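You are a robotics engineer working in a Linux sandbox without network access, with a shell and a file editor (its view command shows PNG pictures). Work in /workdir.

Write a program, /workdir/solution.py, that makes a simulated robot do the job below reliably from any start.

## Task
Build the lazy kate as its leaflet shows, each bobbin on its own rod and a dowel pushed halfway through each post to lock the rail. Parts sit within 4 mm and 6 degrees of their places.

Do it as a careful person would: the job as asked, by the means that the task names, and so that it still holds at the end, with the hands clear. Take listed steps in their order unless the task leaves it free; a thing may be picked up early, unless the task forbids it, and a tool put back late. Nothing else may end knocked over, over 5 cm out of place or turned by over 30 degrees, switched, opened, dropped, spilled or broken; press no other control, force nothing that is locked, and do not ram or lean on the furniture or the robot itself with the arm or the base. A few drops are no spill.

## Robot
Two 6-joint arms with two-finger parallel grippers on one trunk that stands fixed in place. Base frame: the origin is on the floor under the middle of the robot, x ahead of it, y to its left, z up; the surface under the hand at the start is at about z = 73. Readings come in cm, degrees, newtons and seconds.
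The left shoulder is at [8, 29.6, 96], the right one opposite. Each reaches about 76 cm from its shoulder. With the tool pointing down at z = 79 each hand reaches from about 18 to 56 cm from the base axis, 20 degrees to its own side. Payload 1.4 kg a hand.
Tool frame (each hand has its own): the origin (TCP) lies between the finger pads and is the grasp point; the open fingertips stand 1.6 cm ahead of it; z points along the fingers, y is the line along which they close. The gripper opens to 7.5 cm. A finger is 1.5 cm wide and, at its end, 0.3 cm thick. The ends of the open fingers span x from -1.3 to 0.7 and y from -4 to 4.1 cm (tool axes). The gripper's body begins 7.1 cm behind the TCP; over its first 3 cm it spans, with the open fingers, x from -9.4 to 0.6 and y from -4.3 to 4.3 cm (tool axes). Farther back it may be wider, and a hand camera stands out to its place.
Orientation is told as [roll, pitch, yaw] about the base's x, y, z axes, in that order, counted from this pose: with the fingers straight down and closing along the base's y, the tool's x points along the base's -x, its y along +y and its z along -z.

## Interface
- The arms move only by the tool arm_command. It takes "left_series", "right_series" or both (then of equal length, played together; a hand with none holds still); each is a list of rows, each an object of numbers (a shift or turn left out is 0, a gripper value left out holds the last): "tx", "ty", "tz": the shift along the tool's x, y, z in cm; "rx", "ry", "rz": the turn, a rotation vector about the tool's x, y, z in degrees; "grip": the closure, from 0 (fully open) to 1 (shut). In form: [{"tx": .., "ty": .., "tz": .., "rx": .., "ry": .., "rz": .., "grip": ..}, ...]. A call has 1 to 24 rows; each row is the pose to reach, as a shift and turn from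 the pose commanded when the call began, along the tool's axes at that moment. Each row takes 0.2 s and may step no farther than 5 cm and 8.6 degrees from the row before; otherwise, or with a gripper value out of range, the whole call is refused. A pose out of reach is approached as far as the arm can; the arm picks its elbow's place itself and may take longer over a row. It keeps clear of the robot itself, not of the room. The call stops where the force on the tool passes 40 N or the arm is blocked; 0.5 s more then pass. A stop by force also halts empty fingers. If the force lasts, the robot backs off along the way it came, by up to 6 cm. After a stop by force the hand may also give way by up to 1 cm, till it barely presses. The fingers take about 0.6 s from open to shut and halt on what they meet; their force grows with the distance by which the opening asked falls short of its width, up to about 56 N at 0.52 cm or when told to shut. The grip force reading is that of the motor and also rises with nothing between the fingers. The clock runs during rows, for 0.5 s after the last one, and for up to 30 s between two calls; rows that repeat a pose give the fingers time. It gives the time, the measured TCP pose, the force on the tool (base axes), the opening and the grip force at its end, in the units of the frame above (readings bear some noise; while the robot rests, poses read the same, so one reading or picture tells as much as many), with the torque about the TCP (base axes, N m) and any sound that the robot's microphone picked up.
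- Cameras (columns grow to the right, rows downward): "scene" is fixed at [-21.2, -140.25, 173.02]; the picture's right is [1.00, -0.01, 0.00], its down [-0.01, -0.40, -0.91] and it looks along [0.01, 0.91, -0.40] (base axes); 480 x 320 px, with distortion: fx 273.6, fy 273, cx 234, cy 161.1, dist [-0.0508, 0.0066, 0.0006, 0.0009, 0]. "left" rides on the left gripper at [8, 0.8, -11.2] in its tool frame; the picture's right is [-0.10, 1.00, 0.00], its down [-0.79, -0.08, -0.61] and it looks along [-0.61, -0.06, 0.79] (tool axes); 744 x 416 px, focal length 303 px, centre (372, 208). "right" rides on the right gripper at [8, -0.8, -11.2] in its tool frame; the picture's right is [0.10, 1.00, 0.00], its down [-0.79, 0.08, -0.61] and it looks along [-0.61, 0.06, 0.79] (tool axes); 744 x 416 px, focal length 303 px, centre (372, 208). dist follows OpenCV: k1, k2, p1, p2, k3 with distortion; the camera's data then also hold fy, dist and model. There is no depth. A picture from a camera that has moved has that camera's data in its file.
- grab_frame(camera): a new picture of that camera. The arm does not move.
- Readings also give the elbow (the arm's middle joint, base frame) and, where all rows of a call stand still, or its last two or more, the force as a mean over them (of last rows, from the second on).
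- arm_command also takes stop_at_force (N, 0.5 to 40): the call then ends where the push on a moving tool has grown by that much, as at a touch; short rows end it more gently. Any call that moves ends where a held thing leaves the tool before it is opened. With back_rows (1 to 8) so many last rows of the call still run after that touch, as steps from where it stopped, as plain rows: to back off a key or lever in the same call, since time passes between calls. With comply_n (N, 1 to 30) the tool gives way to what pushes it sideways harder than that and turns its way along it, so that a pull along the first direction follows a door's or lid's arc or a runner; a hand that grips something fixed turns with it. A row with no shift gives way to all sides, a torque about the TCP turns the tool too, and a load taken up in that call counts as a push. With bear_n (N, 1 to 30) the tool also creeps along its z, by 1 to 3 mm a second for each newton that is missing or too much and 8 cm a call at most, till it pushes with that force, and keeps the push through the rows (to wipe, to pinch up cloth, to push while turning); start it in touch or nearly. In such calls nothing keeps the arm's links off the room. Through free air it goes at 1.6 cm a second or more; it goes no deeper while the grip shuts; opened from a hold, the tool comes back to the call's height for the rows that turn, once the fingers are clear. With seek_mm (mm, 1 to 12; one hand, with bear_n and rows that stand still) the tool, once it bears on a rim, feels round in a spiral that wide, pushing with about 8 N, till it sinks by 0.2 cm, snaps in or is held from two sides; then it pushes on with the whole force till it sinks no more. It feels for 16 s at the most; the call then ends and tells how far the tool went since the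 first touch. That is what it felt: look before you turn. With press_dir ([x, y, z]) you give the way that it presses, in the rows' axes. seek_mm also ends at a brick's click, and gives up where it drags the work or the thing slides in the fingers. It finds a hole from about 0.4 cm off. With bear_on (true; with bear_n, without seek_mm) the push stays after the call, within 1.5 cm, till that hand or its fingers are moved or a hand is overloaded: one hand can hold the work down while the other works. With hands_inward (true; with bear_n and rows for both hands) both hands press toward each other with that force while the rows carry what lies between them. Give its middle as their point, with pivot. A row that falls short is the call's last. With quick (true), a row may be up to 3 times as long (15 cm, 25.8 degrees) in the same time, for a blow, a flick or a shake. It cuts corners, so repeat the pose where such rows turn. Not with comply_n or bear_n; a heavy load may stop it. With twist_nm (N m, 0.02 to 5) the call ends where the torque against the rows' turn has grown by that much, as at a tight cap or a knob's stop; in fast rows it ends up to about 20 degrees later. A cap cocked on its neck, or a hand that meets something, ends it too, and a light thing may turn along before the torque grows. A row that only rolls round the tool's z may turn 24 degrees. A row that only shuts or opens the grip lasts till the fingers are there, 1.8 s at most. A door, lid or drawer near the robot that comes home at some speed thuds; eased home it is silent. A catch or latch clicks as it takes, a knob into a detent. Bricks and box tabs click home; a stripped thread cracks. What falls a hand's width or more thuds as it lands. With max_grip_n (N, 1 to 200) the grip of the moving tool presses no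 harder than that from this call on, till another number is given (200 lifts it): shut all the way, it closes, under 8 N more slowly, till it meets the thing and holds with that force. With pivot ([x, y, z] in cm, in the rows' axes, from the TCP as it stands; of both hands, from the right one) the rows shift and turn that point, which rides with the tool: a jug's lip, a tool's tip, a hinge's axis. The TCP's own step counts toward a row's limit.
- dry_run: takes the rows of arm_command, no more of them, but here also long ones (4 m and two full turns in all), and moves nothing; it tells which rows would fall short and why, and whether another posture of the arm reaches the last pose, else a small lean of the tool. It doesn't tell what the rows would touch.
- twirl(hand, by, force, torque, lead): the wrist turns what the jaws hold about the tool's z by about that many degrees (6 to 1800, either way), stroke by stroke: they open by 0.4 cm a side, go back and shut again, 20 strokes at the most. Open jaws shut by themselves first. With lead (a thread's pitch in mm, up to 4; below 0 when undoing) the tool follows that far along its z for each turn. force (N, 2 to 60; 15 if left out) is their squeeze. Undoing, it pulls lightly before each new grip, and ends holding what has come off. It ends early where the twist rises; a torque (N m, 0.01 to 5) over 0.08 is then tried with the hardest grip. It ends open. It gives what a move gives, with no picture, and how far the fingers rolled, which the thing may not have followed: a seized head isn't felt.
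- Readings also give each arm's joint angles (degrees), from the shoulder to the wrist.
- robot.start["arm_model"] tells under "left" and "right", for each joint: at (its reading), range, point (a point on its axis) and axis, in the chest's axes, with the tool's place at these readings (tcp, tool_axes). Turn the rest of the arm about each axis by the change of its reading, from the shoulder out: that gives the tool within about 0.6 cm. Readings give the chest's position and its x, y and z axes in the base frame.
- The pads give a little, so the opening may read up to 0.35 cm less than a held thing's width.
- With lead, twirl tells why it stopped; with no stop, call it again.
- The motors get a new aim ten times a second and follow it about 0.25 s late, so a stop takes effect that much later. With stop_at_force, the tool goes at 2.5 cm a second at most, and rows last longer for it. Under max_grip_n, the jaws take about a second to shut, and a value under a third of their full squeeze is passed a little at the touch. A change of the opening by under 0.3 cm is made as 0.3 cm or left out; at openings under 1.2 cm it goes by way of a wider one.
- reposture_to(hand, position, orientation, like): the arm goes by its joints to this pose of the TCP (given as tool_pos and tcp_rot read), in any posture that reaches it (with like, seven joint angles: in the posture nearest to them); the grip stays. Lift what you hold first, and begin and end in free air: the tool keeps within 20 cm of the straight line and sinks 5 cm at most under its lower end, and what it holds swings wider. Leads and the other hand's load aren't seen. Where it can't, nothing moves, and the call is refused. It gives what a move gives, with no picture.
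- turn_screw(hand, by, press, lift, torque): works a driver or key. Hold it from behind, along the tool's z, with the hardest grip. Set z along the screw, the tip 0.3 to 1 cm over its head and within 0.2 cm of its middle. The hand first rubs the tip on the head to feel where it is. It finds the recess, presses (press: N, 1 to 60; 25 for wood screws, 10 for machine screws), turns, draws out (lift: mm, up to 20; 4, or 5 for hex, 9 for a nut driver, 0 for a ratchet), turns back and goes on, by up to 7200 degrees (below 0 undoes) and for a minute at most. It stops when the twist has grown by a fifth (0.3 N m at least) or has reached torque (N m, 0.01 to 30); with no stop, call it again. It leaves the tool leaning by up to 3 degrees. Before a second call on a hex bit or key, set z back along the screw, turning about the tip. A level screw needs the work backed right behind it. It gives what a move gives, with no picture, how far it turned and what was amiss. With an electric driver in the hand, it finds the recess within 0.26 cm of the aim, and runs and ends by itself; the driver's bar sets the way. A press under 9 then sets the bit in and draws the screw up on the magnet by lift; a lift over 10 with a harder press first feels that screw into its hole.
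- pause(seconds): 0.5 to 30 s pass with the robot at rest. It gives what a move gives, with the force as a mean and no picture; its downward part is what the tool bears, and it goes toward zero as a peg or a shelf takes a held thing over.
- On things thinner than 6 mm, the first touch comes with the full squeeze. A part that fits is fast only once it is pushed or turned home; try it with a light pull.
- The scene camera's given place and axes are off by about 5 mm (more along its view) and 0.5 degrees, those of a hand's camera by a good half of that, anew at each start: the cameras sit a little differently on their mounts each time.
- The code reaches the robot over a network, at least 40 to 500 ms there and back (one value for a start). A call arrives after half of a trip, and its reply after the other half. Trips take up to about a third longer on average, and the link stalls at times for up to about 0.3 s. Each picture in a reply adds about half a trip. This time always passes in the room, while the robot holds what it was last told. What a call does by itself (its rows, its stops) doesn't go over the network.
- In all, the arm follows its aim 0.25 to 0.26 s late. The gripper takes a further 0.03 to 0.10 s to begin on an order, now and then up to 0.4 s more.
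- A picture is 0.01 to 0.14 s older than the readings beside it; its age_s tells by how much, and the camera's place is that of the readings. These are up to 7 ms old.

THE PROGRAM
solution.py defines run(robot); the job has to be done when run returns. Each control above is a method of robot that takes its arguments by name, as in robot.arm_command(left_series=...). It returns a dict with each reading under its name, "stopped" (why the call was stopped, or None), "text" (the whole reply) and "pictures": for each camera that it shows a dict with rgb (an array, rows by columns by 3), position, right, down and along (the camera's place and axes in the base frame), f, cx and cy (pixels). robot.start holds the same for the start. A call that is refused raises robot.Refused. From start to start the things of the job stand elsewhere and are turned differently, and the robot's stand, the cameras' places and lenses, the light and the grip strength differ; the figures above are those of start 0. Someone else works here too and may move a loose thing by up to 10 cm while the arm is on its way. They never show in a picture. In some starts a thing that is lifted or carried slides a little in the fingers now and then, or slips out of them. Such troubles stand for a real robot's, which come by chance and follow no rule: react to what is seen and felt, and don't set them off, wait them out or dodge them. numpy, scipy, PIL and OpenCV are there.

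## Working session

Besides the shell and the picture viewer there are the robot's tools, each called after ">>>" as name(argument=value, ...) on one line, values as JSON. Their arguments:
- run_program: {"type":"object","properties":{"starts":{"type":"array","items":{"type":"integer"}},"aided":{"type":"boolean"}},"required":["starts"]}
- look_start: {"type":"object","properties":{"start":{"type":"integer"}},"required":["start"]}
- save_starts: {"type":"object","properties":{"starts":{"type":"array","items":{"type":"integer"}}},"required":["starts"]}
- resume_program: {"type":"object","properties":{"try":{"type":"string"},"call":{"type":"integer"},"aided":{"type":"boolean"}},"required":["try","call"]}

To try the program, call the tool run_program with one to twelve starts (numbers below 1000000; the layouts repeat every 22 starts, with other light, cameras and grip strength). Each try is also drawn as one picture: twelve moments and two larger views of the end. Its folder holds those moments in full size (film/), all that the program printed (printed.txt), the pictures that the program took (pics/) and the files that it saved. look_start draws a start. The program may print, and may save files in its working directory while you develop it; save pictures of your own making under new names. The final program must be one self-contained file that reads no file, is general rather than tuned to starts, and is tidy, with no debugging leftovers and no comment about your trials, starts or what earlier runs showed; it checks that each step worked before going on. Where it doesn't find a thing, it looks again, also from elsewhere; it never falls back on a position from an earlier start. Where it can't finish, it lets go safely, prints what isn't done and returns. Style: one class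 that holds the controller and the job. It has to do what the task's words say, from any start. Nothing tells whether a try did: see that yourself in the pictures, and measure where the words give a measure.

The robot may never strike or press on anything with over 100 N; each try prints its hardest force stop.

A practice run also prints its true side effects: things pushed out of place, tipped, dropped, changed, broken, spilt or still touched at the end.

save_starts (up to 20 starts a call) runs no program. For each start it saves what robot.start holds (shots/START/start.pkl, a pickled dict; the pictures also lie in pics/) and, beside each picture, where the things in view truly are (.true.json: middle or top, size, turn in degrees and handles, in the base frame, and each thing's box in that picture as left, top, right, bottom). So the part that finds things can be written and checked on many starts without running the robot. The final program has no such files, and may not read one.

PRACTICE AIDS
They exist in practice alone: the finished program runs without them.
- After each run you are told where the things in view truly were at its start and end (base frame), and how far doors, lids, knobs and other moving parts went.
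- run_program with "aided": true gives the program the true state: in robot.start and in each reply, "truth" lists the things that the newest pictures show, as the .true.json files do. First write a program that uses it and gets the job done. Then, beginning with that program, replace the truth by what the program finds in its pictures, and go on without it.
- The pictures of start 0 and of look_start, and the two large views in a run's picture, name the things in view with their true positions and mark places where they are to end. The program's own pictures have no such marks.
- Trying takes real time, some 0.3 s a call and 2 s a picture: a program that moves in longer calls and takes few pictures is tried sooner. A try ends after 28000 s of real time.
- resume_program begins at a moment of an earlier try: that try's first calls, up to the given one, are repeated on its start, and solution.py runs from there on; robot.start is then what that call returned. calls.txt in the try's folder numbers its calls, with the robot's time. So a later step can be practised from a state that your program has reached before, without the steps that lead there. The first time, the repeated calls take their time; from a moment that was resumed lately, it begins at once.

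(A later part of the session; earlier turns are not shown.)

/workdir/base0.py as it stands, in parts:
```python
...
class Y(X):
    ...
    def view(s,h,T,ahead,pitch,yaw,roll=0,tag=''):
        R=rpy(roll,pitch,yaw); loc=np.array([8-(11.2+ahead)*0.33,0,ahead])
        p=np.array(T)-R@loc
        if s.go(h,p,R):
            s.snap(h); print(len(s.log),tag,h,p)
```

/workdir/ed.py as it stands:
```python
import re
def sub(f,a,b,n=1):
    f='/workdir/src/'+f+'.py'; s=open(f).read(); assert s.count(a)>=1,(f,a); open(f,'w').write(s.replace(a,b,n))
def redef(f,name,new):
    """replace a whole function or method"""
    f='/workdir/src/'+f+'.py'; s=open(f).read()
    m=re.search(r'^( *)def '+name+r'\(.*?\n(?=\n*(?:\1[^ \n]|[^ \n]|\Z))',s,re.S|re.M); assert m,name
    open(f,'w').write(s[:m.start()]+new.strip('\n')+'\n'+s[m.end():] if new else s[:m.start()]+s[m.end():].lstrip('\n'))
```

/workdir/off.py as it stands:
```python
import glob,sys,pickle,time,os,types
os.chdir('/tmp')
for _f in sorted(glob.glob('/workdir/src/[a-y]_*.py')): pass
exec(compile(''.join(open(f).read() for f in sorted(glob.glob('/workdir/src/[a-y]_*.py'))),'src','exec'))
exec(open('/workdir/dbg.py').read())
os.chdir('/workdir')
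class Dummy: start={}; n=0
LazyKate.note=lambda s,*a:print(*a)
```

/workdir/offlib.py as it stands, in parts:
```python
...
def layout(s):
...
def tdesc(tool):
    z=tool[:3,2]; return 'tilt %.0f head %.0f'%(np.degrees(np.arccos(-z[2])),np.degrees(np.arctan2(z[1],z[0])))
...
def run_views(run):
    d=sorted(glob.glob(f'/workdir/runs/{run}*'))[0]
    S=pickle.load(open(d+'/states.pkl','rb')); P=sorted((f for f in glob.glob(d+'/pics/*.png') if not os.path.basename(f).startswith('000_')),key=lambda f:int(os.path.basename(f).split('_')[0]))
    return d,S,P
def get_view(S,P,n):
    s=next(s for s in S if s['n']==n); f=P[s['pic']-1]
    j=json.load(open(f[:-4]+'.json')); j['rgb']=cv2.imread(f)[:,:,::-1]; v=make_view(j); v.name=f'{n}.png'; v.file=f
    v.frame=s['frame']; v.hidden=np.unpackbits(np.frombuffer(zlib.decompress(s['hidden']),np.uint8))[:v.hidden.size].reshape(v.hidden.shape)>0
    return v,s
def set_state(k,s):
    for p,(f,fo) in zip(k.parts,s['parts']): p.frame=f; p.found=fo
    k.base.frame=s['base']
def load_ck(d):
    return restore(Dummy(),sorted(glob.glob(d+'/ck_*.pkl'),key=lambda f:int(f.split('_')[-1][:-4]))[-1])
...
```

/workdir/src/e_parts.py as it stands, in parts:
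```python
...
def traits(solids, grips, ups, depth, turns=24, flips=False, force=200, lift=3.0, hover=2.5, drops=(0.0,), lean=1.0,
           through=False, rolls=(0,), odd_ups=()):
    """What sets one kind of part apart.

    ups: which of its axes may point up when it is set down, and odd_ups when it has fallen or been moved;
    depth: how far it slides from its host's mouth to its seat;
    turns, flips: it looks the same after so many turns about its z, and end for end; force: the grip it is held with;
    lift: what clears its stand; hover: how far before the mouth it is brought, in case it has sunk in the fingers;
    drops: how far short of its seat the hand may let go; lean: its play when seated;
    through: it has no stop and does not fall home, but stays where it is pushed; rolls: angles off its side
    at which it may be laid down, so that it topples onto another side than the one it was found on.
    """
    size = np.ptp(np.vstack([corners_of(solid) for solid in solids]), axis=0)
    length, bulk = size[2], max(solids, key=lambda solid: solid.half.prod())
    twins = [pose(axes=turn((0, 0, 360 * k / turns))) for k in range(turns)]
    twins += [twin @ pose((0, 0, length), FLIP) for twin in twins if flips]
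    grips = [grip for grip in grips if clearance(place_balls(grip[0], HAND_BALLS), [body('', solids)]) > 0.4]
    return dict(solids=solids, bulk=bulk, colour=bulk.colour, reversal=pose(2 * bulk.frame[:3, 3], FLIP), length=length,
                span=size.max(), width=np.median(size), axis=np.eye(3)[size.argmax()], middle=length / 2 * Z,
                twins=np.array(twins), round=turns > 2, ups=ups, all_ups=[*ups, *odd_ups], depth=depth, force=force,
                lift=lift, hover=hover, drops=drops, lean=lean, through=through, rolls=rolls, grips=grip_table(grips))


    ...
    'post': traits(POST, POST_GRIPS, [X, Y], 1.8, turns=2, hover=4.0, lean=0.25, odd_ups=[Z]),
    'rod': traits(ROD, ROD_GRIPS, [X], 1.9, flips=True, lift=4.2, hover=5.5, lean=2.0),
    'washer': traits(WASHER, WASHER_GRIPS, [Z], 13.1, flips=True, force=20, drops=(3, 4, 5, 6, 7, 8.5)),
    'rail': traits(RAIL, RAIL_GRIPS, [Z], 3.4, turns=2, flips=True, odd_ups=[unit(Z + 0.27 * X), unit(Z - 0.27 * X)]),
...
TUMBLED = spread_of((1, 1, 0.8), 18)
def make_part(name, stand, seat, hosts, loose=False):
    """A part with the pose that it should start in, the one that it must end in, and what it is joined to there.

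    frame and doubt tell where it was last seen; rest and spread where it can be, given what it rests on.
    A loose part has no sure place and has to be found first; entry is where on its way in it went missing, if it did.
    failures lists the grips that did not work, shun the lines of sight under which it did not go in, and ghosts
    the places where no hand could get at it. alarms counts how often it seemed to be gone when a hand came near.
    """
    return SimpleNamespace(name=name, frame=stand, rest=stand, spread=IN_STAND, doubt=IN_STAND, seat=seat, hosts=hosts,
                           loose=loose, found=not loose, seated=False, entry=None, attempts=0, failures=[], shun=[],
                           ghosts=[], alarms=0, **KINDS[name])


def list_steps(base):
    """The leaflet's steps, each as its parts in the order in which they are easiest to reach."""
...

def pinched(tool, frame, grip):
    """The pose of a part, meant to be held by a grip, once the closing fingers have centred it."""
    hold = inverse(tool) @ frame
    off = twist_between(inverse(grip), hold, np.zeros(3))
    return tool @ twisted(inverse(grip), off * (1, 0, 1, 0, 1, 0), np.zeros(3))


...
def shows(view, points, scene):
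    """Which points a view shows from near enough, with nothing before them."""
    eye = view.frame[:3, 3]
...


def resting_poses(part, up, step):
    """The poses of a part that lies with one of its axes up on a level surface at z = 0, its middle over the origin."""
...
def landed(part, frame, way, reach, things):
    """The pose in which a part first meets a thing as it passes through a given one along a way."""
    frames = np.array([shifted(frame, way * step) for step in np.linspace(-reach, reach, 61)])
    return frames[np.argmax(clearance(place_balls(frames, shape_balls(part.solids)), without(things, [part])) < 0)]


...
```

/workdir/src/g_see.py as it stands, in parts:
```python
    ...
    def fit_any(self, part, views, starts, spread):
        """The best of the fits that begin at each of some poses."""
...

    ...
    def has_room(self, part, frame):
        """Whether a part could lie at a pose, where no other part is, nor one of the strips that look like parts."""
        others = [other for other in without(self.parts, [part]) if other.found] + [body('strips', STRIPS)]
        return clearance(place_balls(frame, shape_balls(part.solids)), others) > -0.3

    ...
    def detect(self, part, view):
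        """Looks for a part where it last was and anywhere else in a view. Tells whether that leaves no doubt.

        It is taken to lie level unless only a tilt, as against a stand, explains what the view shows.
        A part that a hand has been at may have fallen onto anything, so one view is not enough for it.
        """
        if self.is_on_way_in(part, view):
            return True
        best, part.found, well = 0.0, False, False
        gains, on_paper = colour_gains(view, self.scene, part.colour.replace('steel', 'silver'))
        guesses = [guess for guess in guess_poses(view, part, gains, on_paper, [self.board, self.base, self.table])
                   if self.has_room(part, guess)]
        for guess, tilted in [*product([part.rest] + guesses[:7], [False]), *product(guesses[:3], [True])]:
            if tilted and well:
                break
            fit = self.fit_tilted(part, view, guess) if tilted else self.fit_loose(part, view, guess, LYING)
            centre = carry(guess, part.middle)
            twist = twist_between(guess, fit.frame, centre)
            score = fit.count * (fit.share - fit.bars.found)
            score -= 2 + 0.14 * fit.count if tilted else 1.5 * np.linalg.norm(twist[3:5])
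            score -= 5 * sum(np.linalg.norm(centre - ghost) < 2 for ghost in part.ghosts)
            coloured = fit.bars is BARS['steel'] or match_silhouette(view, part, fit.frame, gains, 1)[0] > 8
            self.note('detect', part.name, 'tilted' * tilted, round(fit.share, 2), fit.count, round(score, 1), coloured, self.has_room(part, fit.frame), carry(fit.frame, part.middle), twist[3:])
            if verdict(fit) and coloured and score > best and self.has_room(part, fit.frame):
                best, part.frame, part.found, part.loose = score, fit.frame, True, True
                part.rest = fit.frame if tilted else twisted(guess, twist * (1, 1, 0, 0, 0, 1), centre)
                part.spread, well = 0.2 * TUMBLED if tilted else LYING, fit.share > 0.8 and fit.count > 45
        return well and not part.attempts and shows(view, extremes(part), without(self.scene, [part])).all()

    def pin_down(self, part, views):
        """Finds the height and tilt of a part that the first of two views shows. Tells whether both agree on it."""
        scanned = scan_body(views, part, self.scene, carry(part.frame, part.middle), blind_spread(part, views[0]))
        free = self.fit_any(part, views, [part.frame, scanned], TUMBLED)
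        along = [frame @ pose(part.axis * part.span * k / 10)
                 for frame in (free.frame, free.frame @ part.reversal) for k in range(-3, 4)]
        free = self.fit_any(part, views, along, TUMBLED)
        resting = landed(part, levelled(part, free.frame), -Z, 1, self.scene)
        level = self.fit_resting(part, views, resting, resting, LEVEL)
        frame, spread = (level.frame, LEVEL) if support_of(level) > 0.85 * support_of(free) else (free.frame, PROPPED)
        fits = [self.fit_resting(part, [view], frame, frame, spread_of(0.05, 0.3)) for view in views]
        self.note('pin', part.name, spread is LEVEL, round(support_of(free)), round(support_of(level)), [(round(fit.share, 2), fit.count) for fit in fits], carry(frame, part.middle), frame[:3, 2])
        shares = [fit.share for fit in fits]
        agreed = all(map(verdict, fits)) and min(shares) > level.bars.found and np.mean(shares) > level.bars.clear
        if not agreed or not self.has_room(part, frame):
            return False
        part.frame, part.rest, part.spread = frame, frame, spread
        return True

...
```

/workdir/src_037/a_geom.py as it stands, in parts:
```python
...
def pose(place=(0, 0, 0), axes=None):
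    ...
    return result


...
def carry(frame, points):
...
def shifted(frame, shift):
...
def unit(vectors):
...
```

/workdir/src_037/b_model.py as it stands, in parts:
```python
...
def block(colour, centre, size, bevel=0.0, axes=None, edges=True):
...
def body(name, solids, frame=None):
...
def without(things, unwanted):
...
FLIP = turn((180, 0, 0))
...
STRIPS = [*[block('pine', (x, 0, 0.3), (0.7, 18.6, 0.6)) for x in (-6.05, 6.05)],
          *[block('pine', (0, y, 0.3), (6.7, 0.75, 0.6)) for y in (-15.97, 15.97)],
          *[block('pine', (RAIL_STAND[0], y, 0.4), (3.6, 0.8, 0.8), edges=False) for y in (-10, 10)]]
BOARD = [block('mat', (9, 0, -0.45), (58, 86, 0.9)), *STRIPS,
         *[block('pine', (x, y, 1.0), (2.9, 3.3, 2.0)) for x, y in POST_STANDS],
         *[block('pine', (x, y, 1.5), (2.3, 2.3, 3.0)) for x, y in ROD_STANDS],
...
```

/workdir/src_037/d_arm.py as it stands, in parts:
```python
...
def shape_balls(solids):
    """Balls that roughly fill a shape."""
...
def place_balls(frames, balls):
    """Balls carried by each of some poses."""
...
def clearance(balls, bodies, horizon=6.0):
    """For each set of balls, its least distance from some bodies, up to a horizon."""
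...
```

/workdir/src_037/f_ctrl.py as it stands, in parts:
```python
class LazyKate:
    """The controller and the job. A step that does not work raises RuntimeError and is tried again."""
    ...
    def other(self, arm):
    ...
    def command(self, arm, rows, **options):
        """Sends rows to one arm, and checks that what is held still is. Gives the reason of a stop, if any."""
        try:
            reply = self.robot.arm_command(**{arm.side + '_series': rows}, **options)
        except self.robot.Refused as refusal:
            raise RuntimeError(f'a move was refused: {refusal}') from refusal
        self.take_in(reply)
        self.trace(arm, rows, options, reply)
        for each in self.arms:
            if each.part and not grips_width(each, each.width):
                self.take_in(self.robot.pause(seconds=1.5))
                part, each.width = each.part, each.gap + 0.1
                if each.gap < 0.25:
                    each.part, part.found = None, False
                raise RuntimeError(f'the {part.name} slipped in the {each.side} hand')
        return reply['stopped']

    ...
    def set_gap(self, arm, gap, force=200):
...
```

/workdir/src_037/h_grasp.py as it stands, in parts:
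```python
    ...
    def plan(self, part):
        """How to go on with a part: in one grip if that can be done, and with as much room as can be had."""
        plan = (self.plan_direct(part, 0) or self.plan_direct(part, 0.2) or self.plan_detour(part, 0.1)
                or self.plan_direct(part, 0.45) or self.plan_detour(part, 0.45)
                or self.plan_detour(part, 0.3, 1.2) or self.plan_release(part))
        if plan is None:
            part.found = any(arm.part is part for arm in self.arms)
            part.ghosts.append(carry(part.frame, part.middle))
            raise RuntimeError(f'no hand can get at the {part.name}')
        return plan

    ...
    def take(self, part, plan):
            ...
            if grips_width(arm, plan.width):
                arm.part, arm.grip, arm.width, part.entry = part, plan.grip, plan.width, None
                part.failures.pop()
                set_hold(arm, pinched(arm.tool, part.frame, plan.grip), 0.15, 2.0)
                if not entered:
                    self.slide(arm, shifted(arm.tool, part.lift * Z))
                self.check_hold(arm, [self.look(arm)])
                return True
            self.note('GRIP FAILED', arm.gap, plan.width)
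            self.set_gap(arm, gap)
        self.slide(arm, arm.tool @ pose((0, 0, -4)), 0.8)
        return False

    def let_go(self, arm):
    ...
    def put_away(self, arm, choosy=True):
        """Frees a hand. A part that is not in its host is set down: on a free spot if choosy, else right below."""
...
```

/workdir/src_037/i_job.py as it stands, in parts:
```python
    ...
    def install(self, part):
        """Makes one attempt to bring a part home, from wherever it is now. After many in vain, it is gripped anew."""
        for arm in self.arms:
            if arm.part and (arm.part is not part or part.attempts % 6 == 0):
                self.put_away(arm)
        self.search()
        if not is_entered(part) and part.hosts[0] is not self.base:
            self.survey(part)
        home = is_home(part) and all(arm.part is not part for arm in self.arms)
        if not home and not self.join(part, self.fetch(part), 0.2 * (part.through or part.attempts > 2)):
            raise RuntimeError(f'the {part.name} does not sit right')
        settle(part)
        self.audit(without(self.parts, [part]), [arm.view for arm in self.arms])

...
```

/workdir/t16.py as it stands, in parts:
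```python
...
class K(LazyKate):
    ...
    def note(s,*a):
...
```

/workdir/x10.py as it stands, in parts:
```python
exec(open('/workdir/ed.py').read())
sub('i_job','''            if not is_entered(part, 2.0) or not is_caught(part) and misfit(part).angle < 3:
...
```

View /workdir/v/m.png

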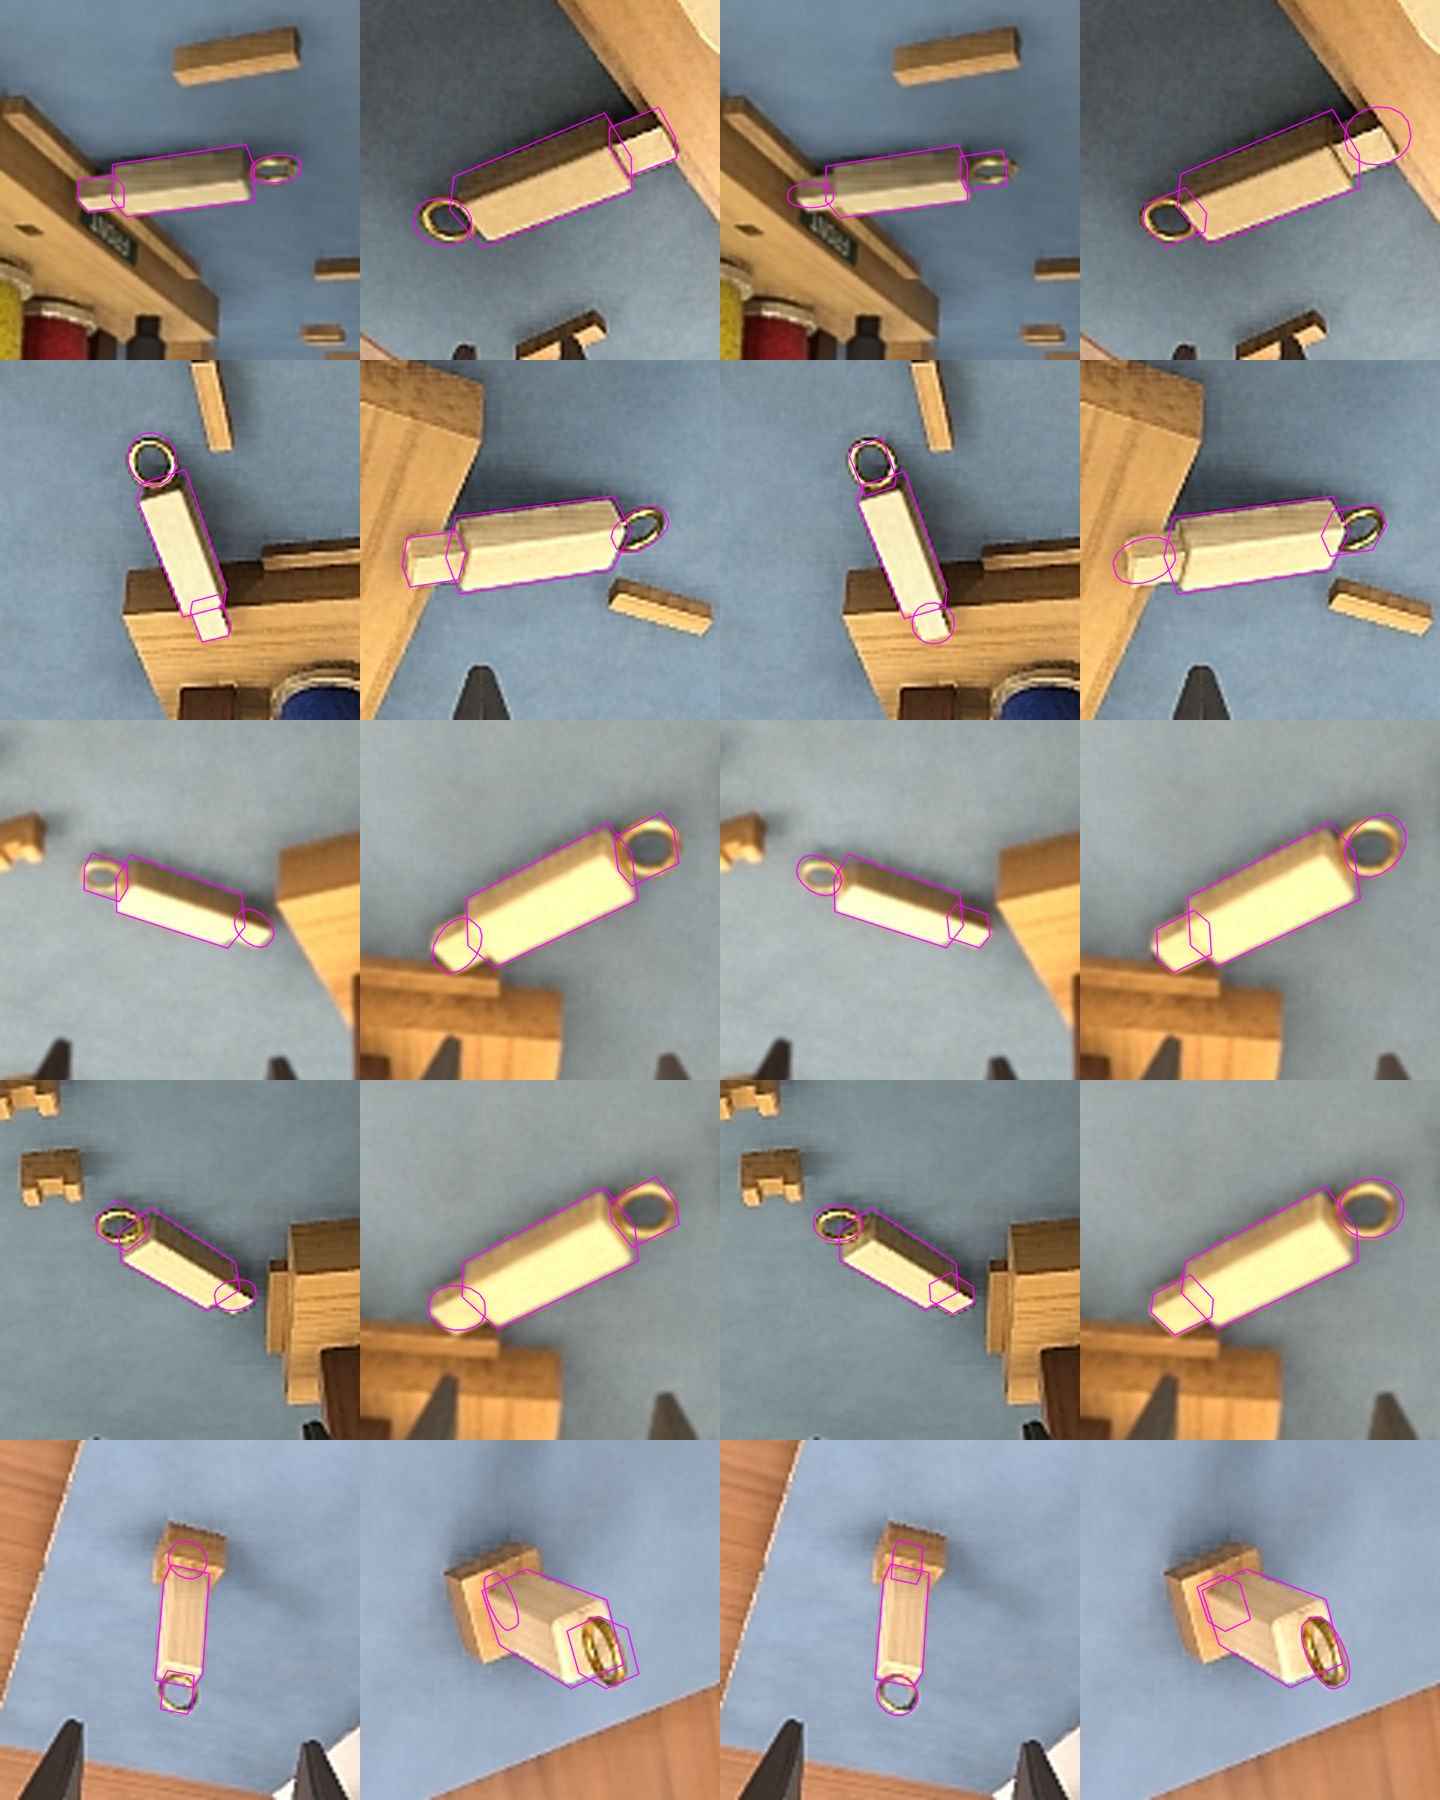

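```bash
cd /workdir && python - <<'EOF'
exec(open('/workdir/ed.py').read())
sub('g_see','''        along = [frame @ pose(part.axis * part.span * k / 10)
                 for frame in (free.frame, free.frame @ part.reversal) for k in range(-3, 4)]
        free = self.fit_any(part, views, along, TUMBLED)
''','''        along = np.array([free.frame @ pose(part.axis * part.span * k / 10) for k in range(-3, 4)])
        free = max((self.fit_any(part, views, along @ end, TUMBLED) for end in part.ends), key=lambda fit: fit.share)
''')
sub('g_see','''"""Finds the height and tilt of a part that the first of two views shows. Tells whether both agree on it."""''','''"""Finds the height, tilt and ends of a part that the first of two views shows. Tells whether both agree."""''')
sub('e_parts','''    grips = [grip for grip in grips if clearance''','''    ends = [pose()] if flips else [pose(), pose(2 * bulk.frame[:3, 3], FLIP)]
    grips = [grip for grip in grips if clearance''')
sub('e_parts','''colour=bulk.colour, reversal=pose(2 * bulk.frame[:3, 3], FLIP), length=length,''','''colour=bulk.colour, ends=ends, length=length,''')
EOF
grep -n "^def pose" -A8 src/a_geom.py
ONLY="guide,post,peg" python t61.py 037_start105 037_start106 037_start107 037_start108 037_start110 037_start111 037_start112 037_start114 037_start115 037_start116 > logs/pin_new.txt 2>&1; cut -c1-100 logs/pin_new.txt | sed 's/|.*//'
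```

```text
30:def pose(place=(0, 0, 0), axes=None):
31-    result = np.eye(4)
32-    result[:3, 3] = place
33-    if axes is not None:
34-        result[:3, :3] = axes
35-    return result
36-
37-
38-def inverse(frame):
037_start105 952 guide True True [  2.83 -24.73   0.7 ] [-0.96  0.3  -0.  ] 0.7s 
037_start106 988 guide True True [-13.07  -3.85   0.71] [-1.    0.07 -0.  ] 0.7s 
037_start106 1004 guide False True [-12.   -12.4    0.67] [-0.58 -0.82  0.02] 0.7s 
037_start106 1007 guide True False [-11.95 -12.56   0.78] [-0.6  -0.8   0.01] 0.7s 
037_start107 730 guide True False [-9.88 -2.94  0.88] [-0.99  0.1  -0.07] 0.8s 
037_start108 843 peg True True [  9.33 -31.5    0.88] [ 0.71 -0.67  0.2 ] 0.7s 
037_start108 914 guide True False [ -4.91 -20.11   0.72] [-0.78 -0.62  0.02] 0.7s 
037_start108 921 guide True True [ -4.78 -19.99   0.8 ] [-0.78 -0.62  0.  ] 0.7s 
037_start108 927 guide True False [ -4.96 -20.1    0.7 ] [-0.79 -0.62  0.  ] 0.7s 
037_start108 936 guide True True [ -4.95 -20.08   0.69] [-0.79 -0.61 -0.  ] 0.7s 
037_start110 1133 guide True False [ -8.71 -12.16   1.58] [-0.91 -0.18 -0.37] 0.8s 
037_start111 688 guide True True [-13.27  -4.16   0.74] [-1.    0.06  0.  ] 0.8s 
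037_start112 40 post False False [4.67 4.54 3.62] [ 0.09 -1.   -0.02] 1.3s 
037_start112 49 post True True [4.4  4.63 3.77] [ 0.07 -1.   -0.  ] 1.1s 
037_start112 800 guide True True [ 10.68 -37.16   5.93] [-0.  0.  1.] 0.6s 
037_start114 664 guide True True [  0.96 -21.89   0.68] [-1.    0.06  0.  ] 0.6s 
037_start114 688 guide True True [  2.97 -29.31   0.66] [-0.15 -0.99  0.  ] 0.7s 
037_start115 125 post True False [ -8.51 -12.14   2.88] [-0.69  0.68 -0.24] 1.0s 
037_start115 136 post True False [ -8.29 -12.38   2.96] [-0.69  0.68 -0.24] 1.1s 
037_start115 146 post True False [ -8.37 -12.39   2.92] [-0.69  0.68 -0.23] 1.0s 
037_start115 803 guide True False [ 10.13 -37.02   4.53] [ 0.   -0.03  1.  ] 0.7s 
037_start115 810 guide True False [ 10.1  -37.05   4.47] [-0.  0.  1.] 0.6s 
037_start116 41 post True False [11.86 -3.31  1.4 ] [ 0.17 -0.98 -0.  ] 0.9s 
037_start116 52 post True False [11.92 -3.3   1.35] [ 0.18 -0.98 -0.  ] 1.2s 
037_start116 62 post True False [11.91 -3.32  1.35] [ 0.18 -0.98 -0.01] 1.3s 
037_start116 70 post True True [11.89 -3.35  1.38] [ 0.17 -0.99  0.  ] 1.2s 
037_start116 1249 guide True True [-10.85 -12.33   0.89] [-0.99  0.17  0.  ] 0.7s 
```

```bash
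cd /workdir && cat > t63.py <<'EOF'
# detect (and pin with the next view) for a lost part: t63.py RUN index view...
exec(open('/workdir/offlib.py').read())
run,j=sys.argv[1],int(sys.argv[2]); d,S,P=run_views(run); k=load_ck(d); idx={s['n']:i for i,s in enumerate(S)}
notes=[]; LazyKate.note=lambda s,*a:notes.append(a)
fresh=[p for s in list_steps(k.base) for p in s]
for n in map(int,sys.argv[3:]):
    s=S[idx[n]]; set_state(k,s); p=k.parts[j]; p.rest=fresh[j].rest; p.ghosts=[]; p.entry=None; p.attempts=2; p.found=False
    v,_=get_view(S,P,n); v.arm=k.left if s['side']=='left' else k.right; notes.clear(); t0=time.time()
    k.detect(p,v); print(n,p.name,p.found,carry(p.frame,p.middle),p.frame[:3,2],'%.1fs'%(time.time()-t0))
    for a in notes:
        if a[0]=='detect' and a[5]>float(os.environ.get('MIN',0)): print('     ',*a[2:])
EOF
python - <<'EOF'
exec(open('/workdir/ed.py').read())
sub('e_parts',"flips=True, lift=4.2, hover=5.5, lean=2.0),","flips=True, lift=4.2, hover=5.5, lean=2.0, odd_ups=[Z]),")
sub('e_parts',"""force=20, drops=(3, 4, 5, 6, 7, 8.5)),""","""force=20, drops=(3, 4, 5, 6, 7, 8.5),
                     odd_ups=[unit(X + 0.4 * Z)]),""")
EOF
python t63.py 037_start105 4 166 172 174 178 180 182 184 186 188; python t63.py 037_start116 6 322 324 326 328 330 332 334
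```

```text
166 rod True [14.18 12.02  7.44] [0.   0.01 1.  ] 0.5s
       0.49 35 5.8 True True [14.18 12.02  7.44] [-0.36  0.28  0.  ]
172 rod False [ 1.69  6.3  25.96] [ 0. -0.  1.] 0.2s
174 rod False [ 1.69  6.3  25.96] [ 0. -0.  1.] 0.6s
178 rod True [ 7.81 -2.76  7.48] [-0. -0.  1.] 0.8s
       0.75 52 23.0 True True [ 7.81 -2.76  7.48] [ 0.27 -0.04  0.01]
      tilted 0.67 51 9.6 True True [ 6.44 -0.78  8.75] [7.27 5.02 0.03]
180 rod False [ 1.69  6.3  25.96] [ 0. -0.  1.] 0.1s
182 rod True [1.79 5.69 9.86] [-0.  0.  1.] 1.1s
       0.38 104 4.0 True True [-6.3   8.06  9.87] [0.45 3.18 0.45]
       0.65 51 3.9 True True [29.76 20.79  0.41] [ 0.   -0.67  0.15]
       0.63 52 3.4 True True [29.76 20.79  0.41] [ 0.02 -0.64  3.16]
       0.42 65 2.2 True True [24.28 21.24  7.52] [-3.55  0.02 -0.03]
       0.56 87 22.5 True True [1.79 5.69 9.86] [-0.06 -0.23  0.08]
184 rod False [29.75 20.79  0.41] [-1.   -0.   -0.01] 1.0s
186 rod True [ 4.24 14.94  9.9 ] [ 0.01 -0.    1.  ] 0.5s
       0.55 65 15.9 True True [ 4.24 14.94  9.9 ] [0.12 0.37 0.  ]
       0.56 55 13.6 True True [ 5.41 18.8   7.5 ] [0.19 0.58 0.  ]
       0.49 59 10.0 True True [ 6.03 20.79  7.5 ] [ 0.2   0.88 -0.01]
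       0.56 59 14.0 True True [ 6.04 20.89  7.48] [0.12 0.83 0.02]
       0.56 59 14.0 True True [ 6.04 20.89  7.48] [0.12 0.83 0.02]
       0.68 22 2.9 True True [ 7.61 26.86  0.39] [ 0.03 -0.01  2.14]
      tilted 0.51 65 2.4 True True [ 4.23 14.93  9.89] [-1.34  0.78  0.04]
      tilted 0.62 55 7.8 True True [ 5.42 18.87  7.46] [-0.14  0.94 -0.01]
      tilted 0.56 59 5.0 True True [ 6.1  21.06  7.46] [-0.59  1.08  0.02]
188 rod True [ 7.47 -7.64  7.42] [-0. -0.  1.] 0.7s
       0.59 63 17.7 True True [ 7.47 -7.64  7.42] [ 0.04 -0.25  0.01]
      tilted 0.61 64 8.8 True True [ 6.66 -5.77  8.06] [3.9  1.23 0.61]
322 washer False [ 1.67  4.88 19.68] [-0.03  0.01  1.  ] 0.4s
       1.0 7 2.7 True True [0.92 3.5  4.47] [0.04 0.02 1.41]
       0.88 8 2.2 True True [0.89 3.48 4.47] [-0.02 -0.01 -0.2 ]
324 washer False [ 1.67  4.88 19.68] [-0.03  0.01  1.  ] 0.4s
326 washer False [ 1.67  4.88 19.68] [-0.03  0.01  1.  ] 0.5s
328 washer False [ 1.67  4.88 19.68] [-0.03  0.01  1.  ] 0.3s
       0.88 8 2.2 True True [ 3.56 -3.41  4.42] [ 0.02 -0.02 -0.12]
330 washer False [ 1.67  4.88 19.68] [-0.03  0.01  1.  ] 0.8s
332 washer True [-22.13   1.3    1.13] [ 0.95 -0.03  0.32] 0.7s
       0.81 32 1.8 True True [-22.13   1.3    1.13] [-0.02  3.34  8.34]
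       0.81 32 1.6 True True [-22.13   1.15   1.13] [-0.16  3.45 18.2 ]
      tilted 0.82 28 0.3 True True [-21.8    2.11  -0.14] [-4.58  4.67 15.41]
334 washer False [ 1.67  4.88 19.68] [-0.03  0.01  1.  ] 0.4s
```

```bash
cd /workdir && MIN=-30 python t63.py 037_start116 6 324 326 328; python ov.py 037_start116 324:310,90,430,180 326:130,90,270,190 328:490,120,610,210 322:330,90,420,170
```

```text
324 washer False [ 1.67  4.88 19.68] [-0.03  0.01  1.  ] 0.4s
       0.0 0 -0.0 False True [-10.    30.5    1.05] [0. 0. 0.]
       0.34 44 -12.1 True True [3.32 1.61 2.65] [-0.18 -0.41  0.01]
       0.0 0 -0.0 True True [24.3  23.5   2.03] [0. 0. 0.]
       0.0 0 -0.0 True True [24.3  23.5   2.03] [0. 0. 0.]
       0.0 0 -0.0 True True [27.5  24.98  0.25] [0. 0. 0.]
       0.67 9 -0.5 False True [-1.26 34.72  4.01] [-0.15  0.75  9.81]
       0.0 0 -0.0 True True [ 0.39 37.51  2.03] [0. 0. 0.]
       0.5 8 -0.9 True True [-1.08 34.82  4.02] [ 0.01 -0.06 -2.19]
      tilted 0.63 54 -8.0 True True [1.42 1.79 5.32] [-30.68   7.09   2.7 ]
      tilted 0.0 0 -2.0 True True [24.46 23.58  1.94] [0. 0. 0.]
      tilted 0.0 0 -2.0 True True [24.46 23.58  1.94] [0. 0. 0.]
326 washer False [ 1.67  4.88 19.68] [-0.03  0.01  1.  ] 0.5s
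       0.21 24 -9.6 False True [-9.18 30.03  1.  ] [0.14 0.06 0.22]
       0.0 0 -0.0 True True [10.01 -7.32  2.03] [0. 0. 0.]
       0.0 0 -0.0 True True [10.3  -7.29  2.03] [0. 0. 0.]
       0.0 0 -0.0 True True [12.08 -6.5   0.25] [0. 0. 0.]
       0.53 34 -4.5 True True [2.15 1.6  4.5 ] [-1.31 -0.43 -9.49]
       0.52 33 -4.6 True True [2.11 1.58 4.51] [-1.21 -0.21 -2.29]
       0.29 31 -10.4 True True [3.43 4.07 2.65] [ 0.46 -0.2   0.1 ]
       0.24 29 -10.8 True True [3.92 4.28 2.67] [ 0.18 -0.17 -0.02]
      tilted 0.0 0 -2.0 True True [10.15 -7.22  1.94] [0. 0. 0.]
      tilted 0.0 0 -2.0 True True [10.44 -7.19  1.94] [0. 0. 0.]
      tilted 0.0 0 -2.0 True True [12.15 -6.45  0.2 ] [0. 0. 0.]
328 washer False [ 1.67  4.88 19.68] [-0.03  0.01  1.  ] 0.3s
       0.0 0 -0.0 False True [-10.    30.5    1.05] [0. 0. 0.]
       0.0 0 -0.0 True True [ 2.02 -9.7   4.42] [0. 0. 0.]
       0.17 6 -2.6 True True [ 1.76 -9.75  4.42] [-0.   -0.   -0.07]
       0.0 0 -0.0 True True [  2.07 -10.06   4.42] [0. 0. 0.]
       0.0 0 -0.0 True True [ 2.02 -9.7   4.42] [0. 0. 0.]
       0.88 8 2.2 True True [ 3.56 -3.41  4.42] [ 0.02 -0.02 -0.12]
       0.0 0 -0.0 True True [ 3.56 -3.27  4.42] [0. 0. 0.]
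       0.29 7 -2.2 True True [ 3.75 -1.14  2.64] [-0.    0.01  0.05]
      tilted 0.14 7 -6.2 True False [  1.63 -11.14   7.03] [-0.17  0.46  0.61]
      tilted 0.0 13 -11.6 True False [  1.72 -11.22   7.03] [ 0. -0. -0.]
      tilted 0.07 15 -12.1 True False [  1.72 -11.46   7.05] [ 0.07 -0.04 -0.13]
```

View /workdir/v/m.png

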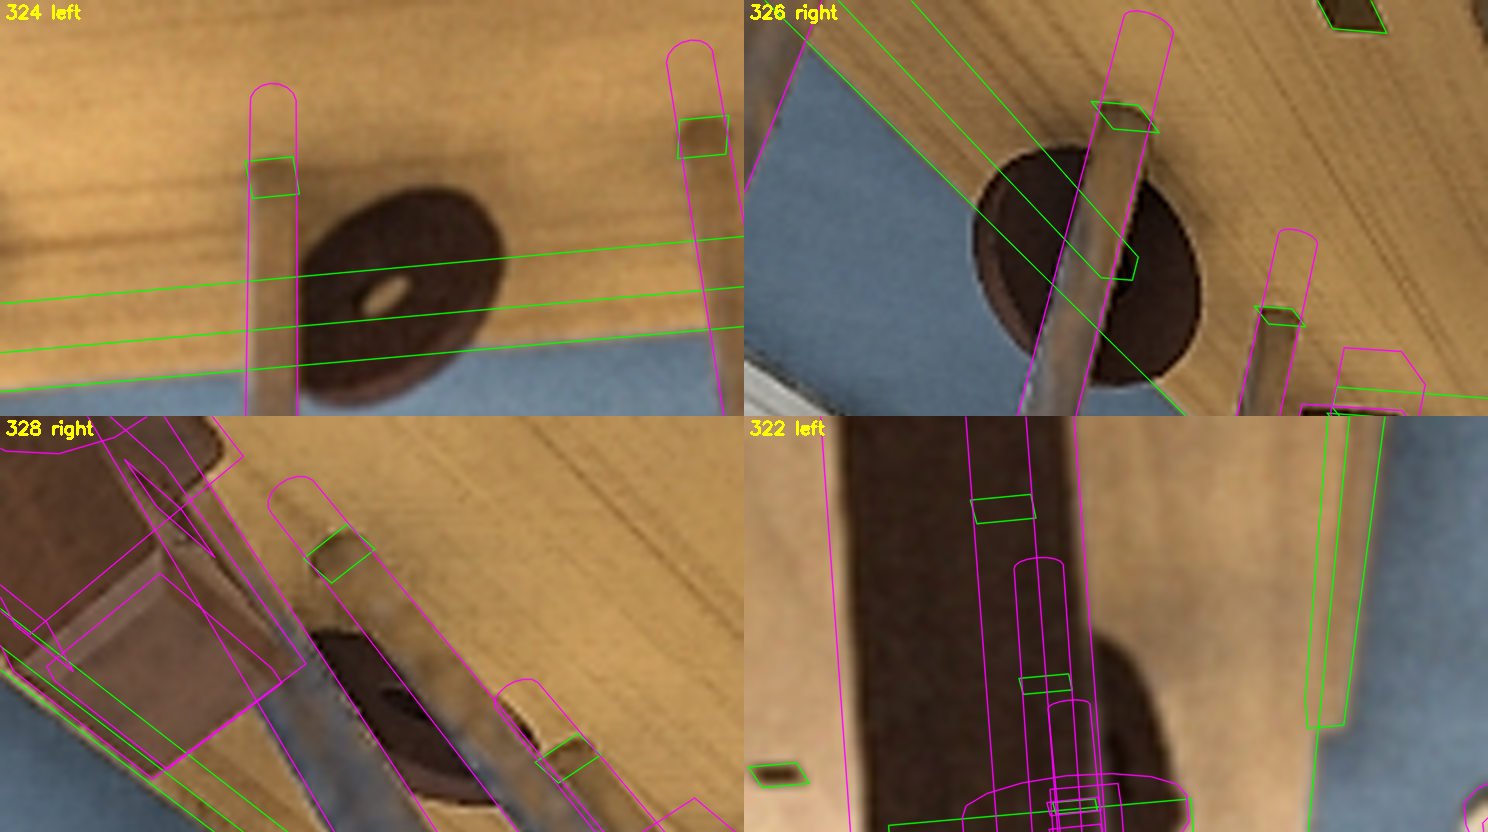

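```bash
cd /workdir && python - <<'EOF'
exec(open('/workdir/ed.py').read())
sub('e_parts',"flips=True, lift=4.2, hover=5.5, lean=2.0, odd_ups=[Z]),","flips=True, lift=4.2, hover=5.5, lean=2.0),")
sub('e_parts',"odd_ups=[unit(X + 0.4 * Z)]),","odd_ups=[unit(Z + 1.4 * X), unit(Z - 1.4 * X)]),")
EOF
cat >> t63.py <<'EOF'
    if p.found and os.environ.get('PIN'):
        for m in map(int,os.environ['PIN'].split(',')):
            if m==n: continue
            w,t=get_view(S,P,m); w.arm=k.left if t['side']=='left' else k.right; f0=p.frame; r=k.pin_down(p,[v,w]); print('   pin',m,r,*notes[-1][2:])
            if r and os.environ.get('PLAN'):
                for a in k.arms: a.part=None
                for q in k.parts[j:]: q.seated=False
                try: pl=k.plan(p); print('   plan',pl.arm.side,round(pl.score,1),tdesc(p.frame@pl.grip),pl.stop is None)
                except RuntimeError as e: print('   ',e); p.found=True
            p.frame=f0
EOF
PLAN=1 PIN=324,326 MIN=-3 python t63.py 037_start116 6 322 324 326 328 330 332 334 336 338 340 342 344 | grep -v " 0.0 0 "
```

```text
322 washer False [ 1.67  4.88 19.68] [-0.03  0.01  1.  ] 0.6s
       0.86 7 1.7 True True [0.92 2.36 4.24] [-0.04 -0.    0.31]
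       0.88 8 2.0 True True [0.95 2.3  4.25] [-0.09  0.1  -3.33]
       0.75 8 0.9 True True [0.87 4.42 4.28] [ 0.17 -0.1  -2.14]
       0.75 8 0.8 True True [0.89 3.68 4.28] [ 0.23 -0.04 -1.31]
       0.62 8 -0.1 True True [ 0.74 -0.05  2.62] [-0.21  0.09  0.  ]
      tilted 0.86 7 -1.2 True True [0.92 2.1  4.17] [-3.48 -0.67  1.74]
      tilted 0.75 8 -1.9 True True [0.94 2.07 4.17] [-2.36  2.59 -3.44]
      tilted 0.86 7 -1.2 True True [1.05 7.52 5.25] [ 3.35 -6.89 -9.08]
324 washer False [ 1.67  4.88 19.68] [-0.03  0.01  1.  ] 0.4s
326 washer True [2.31 1.92 4.35] [ 0.23 -0.76  0.61] 0.3s
       0.97 35 10.3 True True [2.31 1.92 4.35] [-1.72 -0.63 -3.36]
       0.94 35 9.3 True True [2.29 1.89 4.37] [ -1.58  -0.9  -12.98]
   pin 324 False False 17 -16 [(0.97, 36), (0.13, 45)] [2.09 1.56 4.55] [ 0.23 -0.75  0.62]
328 washer False [ 1.67  4.88 19.68] [-0.03  0.01  1.  ] 0.3s
       1.0 6 2.4 True True [ 3.45 -3.25  4.23] [ 0.01 -0.03 -0.25]
       0.57 7 -0.4 True True [ 3.42 -3.47  4.22] [-0.01 -0.11 -4.65]
       0.29 7 -2.2 True True [ 3.75 -1.14  2.64] [-0.    0.01  0.05]
330 washer False [ 1.67  4.88 19.68] [-0.03  0.01  1.  ] 0.4s
       0.52 29 -2.6 True True [ 2.08 16.1   2.45] [0.06 0.14 5.25]
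       0.53 30 -2.4 True True [ 2.41 16.1   2.46] [ 0.24 -0.14 -4.55]
332 washer True [-21.8    4.17  -0.07] [ 0.95 -0.06  0.31] 0.7s
      tilted 0.77 30 -1.2 True True [-21.81   2.63  -0.06] [-0.73 17.78  5.56]
      tilted 0.79 28 -0.7 True True [-21.81   2.96  -0.09] [-3.39 18.7  13.48]
      tilted 0.85 27 1.0 True True [-21.8    4.17  -0.07] [ 1.51 17.45 -2.81]
   pin 324 False False 16 -5 [(0.86, 29), (0.0, 0)] [-21.83   3.97   0.02] [ 0.95 -0.06  0.3 ]
   pin 326 False False 8 -10 [(0.74, 19), (0.29, 28)] [-21.49   6.08  -1.34] [ 0.95 -0.07  0.29]
334 washer True [2.36 1.7  4.17] [0.48 0.69 0.54] 0.5s
       0.74 43 1.2 True True [2.38 1.69 4.15] [-2.81  1.75  5.27]
       0.74 43 1.4 True True [2.36 1.7  4.17] [-2.85  1.5  14.74]
      tilted 0.79 43 0.2 True True [2.37 1.67 4.15] [-3.67  3.77  6.91]
      tilted 0.8 44 0.4 True True [2.34 1.69 4.2 ] [-6.05  1.   14.09]
   pin 324 False False 17 11 [(0.77, 44), (0.16, 31)] [2.33 1.7  4.2 ] [0.47 0.72 0.51]
   pin 326 False False 19 13 [(0.79, 43), (0.24, 38)] [2.47 1.61 4.04] [0.47 0.72 0.51]
336 washer True [1.01 0.63 4.24] [ 0.19 -0.79  0.58] 0.7s
       0.5 4 -0.4 True True [-9.3  30.71  1.05] [-0.01  0.    0.01]
       0.62 16 0.2 True True [1.01 0.63 4.24] [0.04 0.11 3.51]
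       0.54 13 -1.2 True True [0.83 2.57 2.62] [ 0.26  0.14 -0.  ]
   pin 324 False False 4 -7 [(0.35, 17), (0.33, 27)] [1.05 0.65 4.89] [-0.08 -0.94  0.32]
   pin 326 False False 12 -17 [(0.25, 28), (0.42, 53)] [ 1.08 -0.08  5.49] [ 0.29 -0.74  0.6 ]
338 washer True [ 0.91 16.54  2.46] [ 0.06 -0.82  0.58] 0.7s
       0.61 36 -0.9 True True [ 0.68 16.55  2.47] [0.87 0.08 1.77]
       0.64 36 0.8 True True [ 0.91 16.54  2.46] [ 0.38 -0.14 -5.54]
       0.8 5 1.0 True True [3.17 1.33 4.26] [-0.   -0.01  0.43]
       0.67 6 0.4 True True [3.2  1.22 4.27] [-0.02  0.   -0.29]
       0.5 8 -0.8 True True [2.66 1.92 4.22] [-0.   -0.    0.19]
      tilted 0.8 5 -1.7 True True [3.2  1.17 4.23] [ 0.57  0.54 -0.59]
   pin 324 False False 6 0 [(1.0, 6), (1.0, 1)] [ 1.59 14.2   0.51] [-0.   -0.75  0.66]
   pin 326 False False 16 -6 [(0.68, 41), (0.0, 0)] [-0.59 20.01  5.99] [ 0.02 -0.79  0.61]
340 washer False [ 1.67  4.88 19.68] [-0.03  0.01  1.  ] 0.5s
       1.0 3 1.2 True True [3.5  1.31 4.25] [ 0.02 -0.    0.25]
       0.2 5 -2.0 True True [4.16 3.9  4.25] [-0.01  0.01 -0.44]
       0.4 5 -1.1 True True [5.37 8.07 2.62] [-0.09  0.01  0.13]
342 washer True [2.31 2.1  4.23] [ 0.34 -0.74  0.59] 0.5s
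       1.0 21 7.9 True True [2.31 2.1  4.23] [-0.2  -0.25 -4.97]
       1.0 21 7.9 True True [2.31 2.11 4.22] [-0.2  -0.25 -5.01]
      tilted 0.91 23 2.0 True True [1.55 0.64 4.96] [ 1.33 -1.2  -1.46]
      tilted 0.91 23 2.0 True True [1.56 0.66 4.95] [ 1.1  -0.88 -1.76]
   pin 324 False False 6 -7 [(1.0, 21), (0.03, 31)] [2.01 1.52 4.52] [ 0.33 -0.72  0.61]
   pin 326 True True 34 32 [(0.76, 21), (0.97, 34)] [2.53 2.27 4.15] [ 0.22 -0.78  0.58]
    no hand can get at the washer
344 washer False [ 1.67  4.88 19.68] [-0.03  0.01  1.  ] 0.8s
```

```bash
cd /workdir && python - <<'EOF'
exec(open('/workdir/ed.py').read())
sub('e_parts',"""force=20, drops=(3, 4, 5, 6, 7, 8.5),
                     odd_ups=[unit(Z + 1.4 * X), unit(Z - 1.4 * X)]),""","""force=20, drops=(3, 4, 5, 6, 7, 8.5)),""")
EOF
ls runs | sed 's/_start.*//' | uniq -c | tr '\n' ';'; echo; for d in runs/02[2-9]_* runs/03[0-6]_*; do if [ -f $d/notes.txt ]; then if ! grep -q "\] DROP" $d/notes.txt; then echo "$d $(grep -c STEP $d/notes.txt) $(grep 'slipped' $d/notes.txt | sed 's/TROUBLE the//; s/slipped in the//' | tr '\n' ';')"; fi; else echo "$d final $(grep -c pause $d/calls.txt)"; fi; done | awk '{ if (NF>2 && !($2=="final" && $3==0)) print; n++ } END {print n}'
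```

```text
      1 002;      1 004;      1 005;      1 006;      2 007;      1 008;      1 009;      1 010;      1 011;      1 012;      1 013;      1 014;      1 015;      1 016;      1 017;      1 018;      1 019;      1 020;      1 021;      3 022;     12 023;     12 024;     12 025;     12 026;     12 027;     12 028;     12 029;     12 031;     12 032;      3 033;     12 036;     10 037;
runs/024_start11 9 [265]  washer slipped from the left hand;
runs/025_start0 17 [347]  blue bobbin  right hand;
runs/025_start20 17 [435]  yellow bobbin  right hand;[453]  yellow bobbin  right hand;[503]  blue bobbin  right hand;
runs/025_start3 17 [57]  post  left hand;
runs/026_start26 17 [403]  rail  left hand;
runs/026_start27 17 [297]  washer  left hand;
runs/026_start31 16 [616]  guide  right hand;
runs/032_start96 final 1
runs/036_start107 17 [394]  rail  right hand;
runs/036_start109 17 [63]  post  left hand;
102
```

```bash
cd /workdir && python - <<'EOF'
exec(open('/workdir/ed.py').read())
sub('f_ctrl','''                    each.part, part.found = None, False
''','''                    each.part, part.found = None, False
                    part.falls.append(landed(part, shifted(part.frame, -15 * Z), -Z, 15, self.scene))
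''')
sub('e_parts','''np.linspace(-reach, reach, 61)])''','''np.linspace(-reach, reach, 121)])''')
sub('e_parts','''    failures lists the grips that did not work, shun the lines of sight under which it did not go in, and ghosts
    the places where no hand could get at it. alarms counts how often it seemed to be gone when a hand came near.
''','''    failures lists the grips that did not work, shun the lines of sight under which it did not go in, falls the poses
    right below where it slipped out, and ghosts the places where no hand could get hold of it. alarms counts how
    often it seemed to be gone when a hand came near.
''')
sub('e_parts','''ghosts=[], alarms=0,''','''falls=[], ghosts=[], alarms=0,''')
sub('g_see','''        for guess, tilted in [*product([part.rest] + guesses[:7], [False]), *product(guesses[:3], [True])]:
''','''        likely = [part.rest] + part.falls[-1:] + guesses[:7]
        for guess, tilted in [*product(likely, [False]), *product(guesses[:3], [True])]:
''')
sub('g_see','''        """Whether a part could lie at a pose, where no other part is, nor one of the strips that look like parts."""
        others = [other for other in without(self.parts, [part]) if other.found] + [body('strips', STRIPS)]
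''','''        """Whether a part could lie at a pose, where no other part is, nor anything that only looks like one."""
        others = [other for other in without(self.parts, [part]) if other.found] + [body('lookalikes', LOOKALIKES)]
''')
sub('b_model','''BOARD = [block('mat', (9, 0, -0.45), (58, 86, 0.9)), *STRIPS,
''','''# The strips on the mat pass for small wooden parts, and its rim for a rod.
LOOKALIKES = [*STRIPS, block('mat', (9, 0, -0.9), (59.2, 87.2, 1.4))]
BOARD = [block('mat', (9, 0, -0.45), (58, 86, 0.9)), *STRIPS,
''')
sub('h_grasp','''            self.note('GRIP FAILED', arm.gap, plan.width)
            self.set_gap(arm, gap)
''','''            self.note('GRIP FAILED', arm.gap, plan.width)
            self.set_gap(arm, gap)
            if part.loose and len(part.failures) > 2:
                doubt_place(part)
''')
sub('h_grasp','''            part.found = any(arm.part is part for arm in self.arms)
            part.ghosts.append(carry(part.frame, part.middle))
''','''            if all(arm.part is not part for arm in self.arms):
                doubt_place(part)
''')
sub('e_parts','''def pinched(tool, frame, grip):''','''def doubt_place(part):
    """A part is to be looked for anew, and rather elsewhere."""
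    part.found = False
    part.ghosts.append(carry(part.frame, part.middle))


def pinched(tool, frame, grip):''')
sub('i_job','''        """Makes one attempt to bring a part home, from wherever it is now. After many in vain, it is gripped anew."""
        for arm in self.arms:
            if arm.part and (arm.part is not part or part.attempts % 6 == 0):
                self.put_away(arm)
''','''        """Makes one attempt to bring a part home, from wherever it is now. After many in vain, it is sought anew."""
        for arm in self.arms:
            if arm.part and (arm.part is not part or part.attempts % 6 == 0):
                held = arm.part
                self.put_away(arm)
                held.found = False
''')
EOF
grep -n "def shape_balls" -A22 src/d_arm.py
python - <<'EOF'
exec(open('/workdir/offlib.py').read())
k=layout(104)
for p in k.parts:
    print(p.name,[ (k.has_room(p,p.frame), k.has_room(p,p.seat))], round(float(min(clearance(place_balls(shifted(f,(5,-25,dz)),shape_balls(p.solids)),[body('',LOOKALIKES)]) for up in p.all_ups for f in resting_poses(p,up,90) for dz in (0,))),2))
EOF
```

```text
110:def shape_balls(solids):
111-    """Balls that roughly fill a shape."""
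112-    balls = []
113-    for solid in solids:
114-        if solid.colour == 'hole':
115-            continue
116-        radius = min(solid.half.min(), 1.2)
117-        counts = np.ceil((solid.half - radius) / max(radius, 0.5) - 0.05).astype(int) + 1
118-        spans = [np.linspace(radius - half, half - radius, count) for half, count in zip(solid.half, counts)]
119-        grid = np.stack(np.meshgrid(*spans), -1).reshape(-1, 3)
120-        if solid.kind == 'cylinder':
121-            rim = np.abs(grid[:, :2]).max(1) > solid.half[0] - radius - 1e-6
122-            grid = grid[rim]
123-            grid[:, :2] = unit(grid[:, :2]) * (solid.half[0] - radius)
124-        balls.append(np.column_stack([carry(solid.frame, grid), np.full(len(grid), radius)]))
125-    return np.vstack(balls)
126-
127-
128-def place_balls(frames, balls):
129-    """Balls carried by each of some poses."""
130-    centres = balls[..., :3] @ np.swapaxes(frames[..., :3, :3], -1, -2) + frames[..., None, :3, 3]
131-    return np.concatenate([centres, np.broadcast_to(balls[..., 3:], centres.shape[:-1] + (1,))], -1)
132-
post [(True, True)] 0.2
post [(True, True)] 0.2
rod [(True, True)] 0.2
rod [(True, True)] 0.2
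rod [(True, True)] 0.2
washer [(True, True)] 0.2
washer [(True, True)] 0.2
washer [(True, True)] 0.2
yellow bobbin [(True, True)] 0.2
blue bobbin [(True, True)] 0.2
red bobbin [(True, True)] 0.2
rail [(True, True)] 0.17
dowel [(True, True)] 0.2
dowel [(True, True)] 0.2
peg [(True, True)] 0.2
guide [(True, True)] 0.2
```

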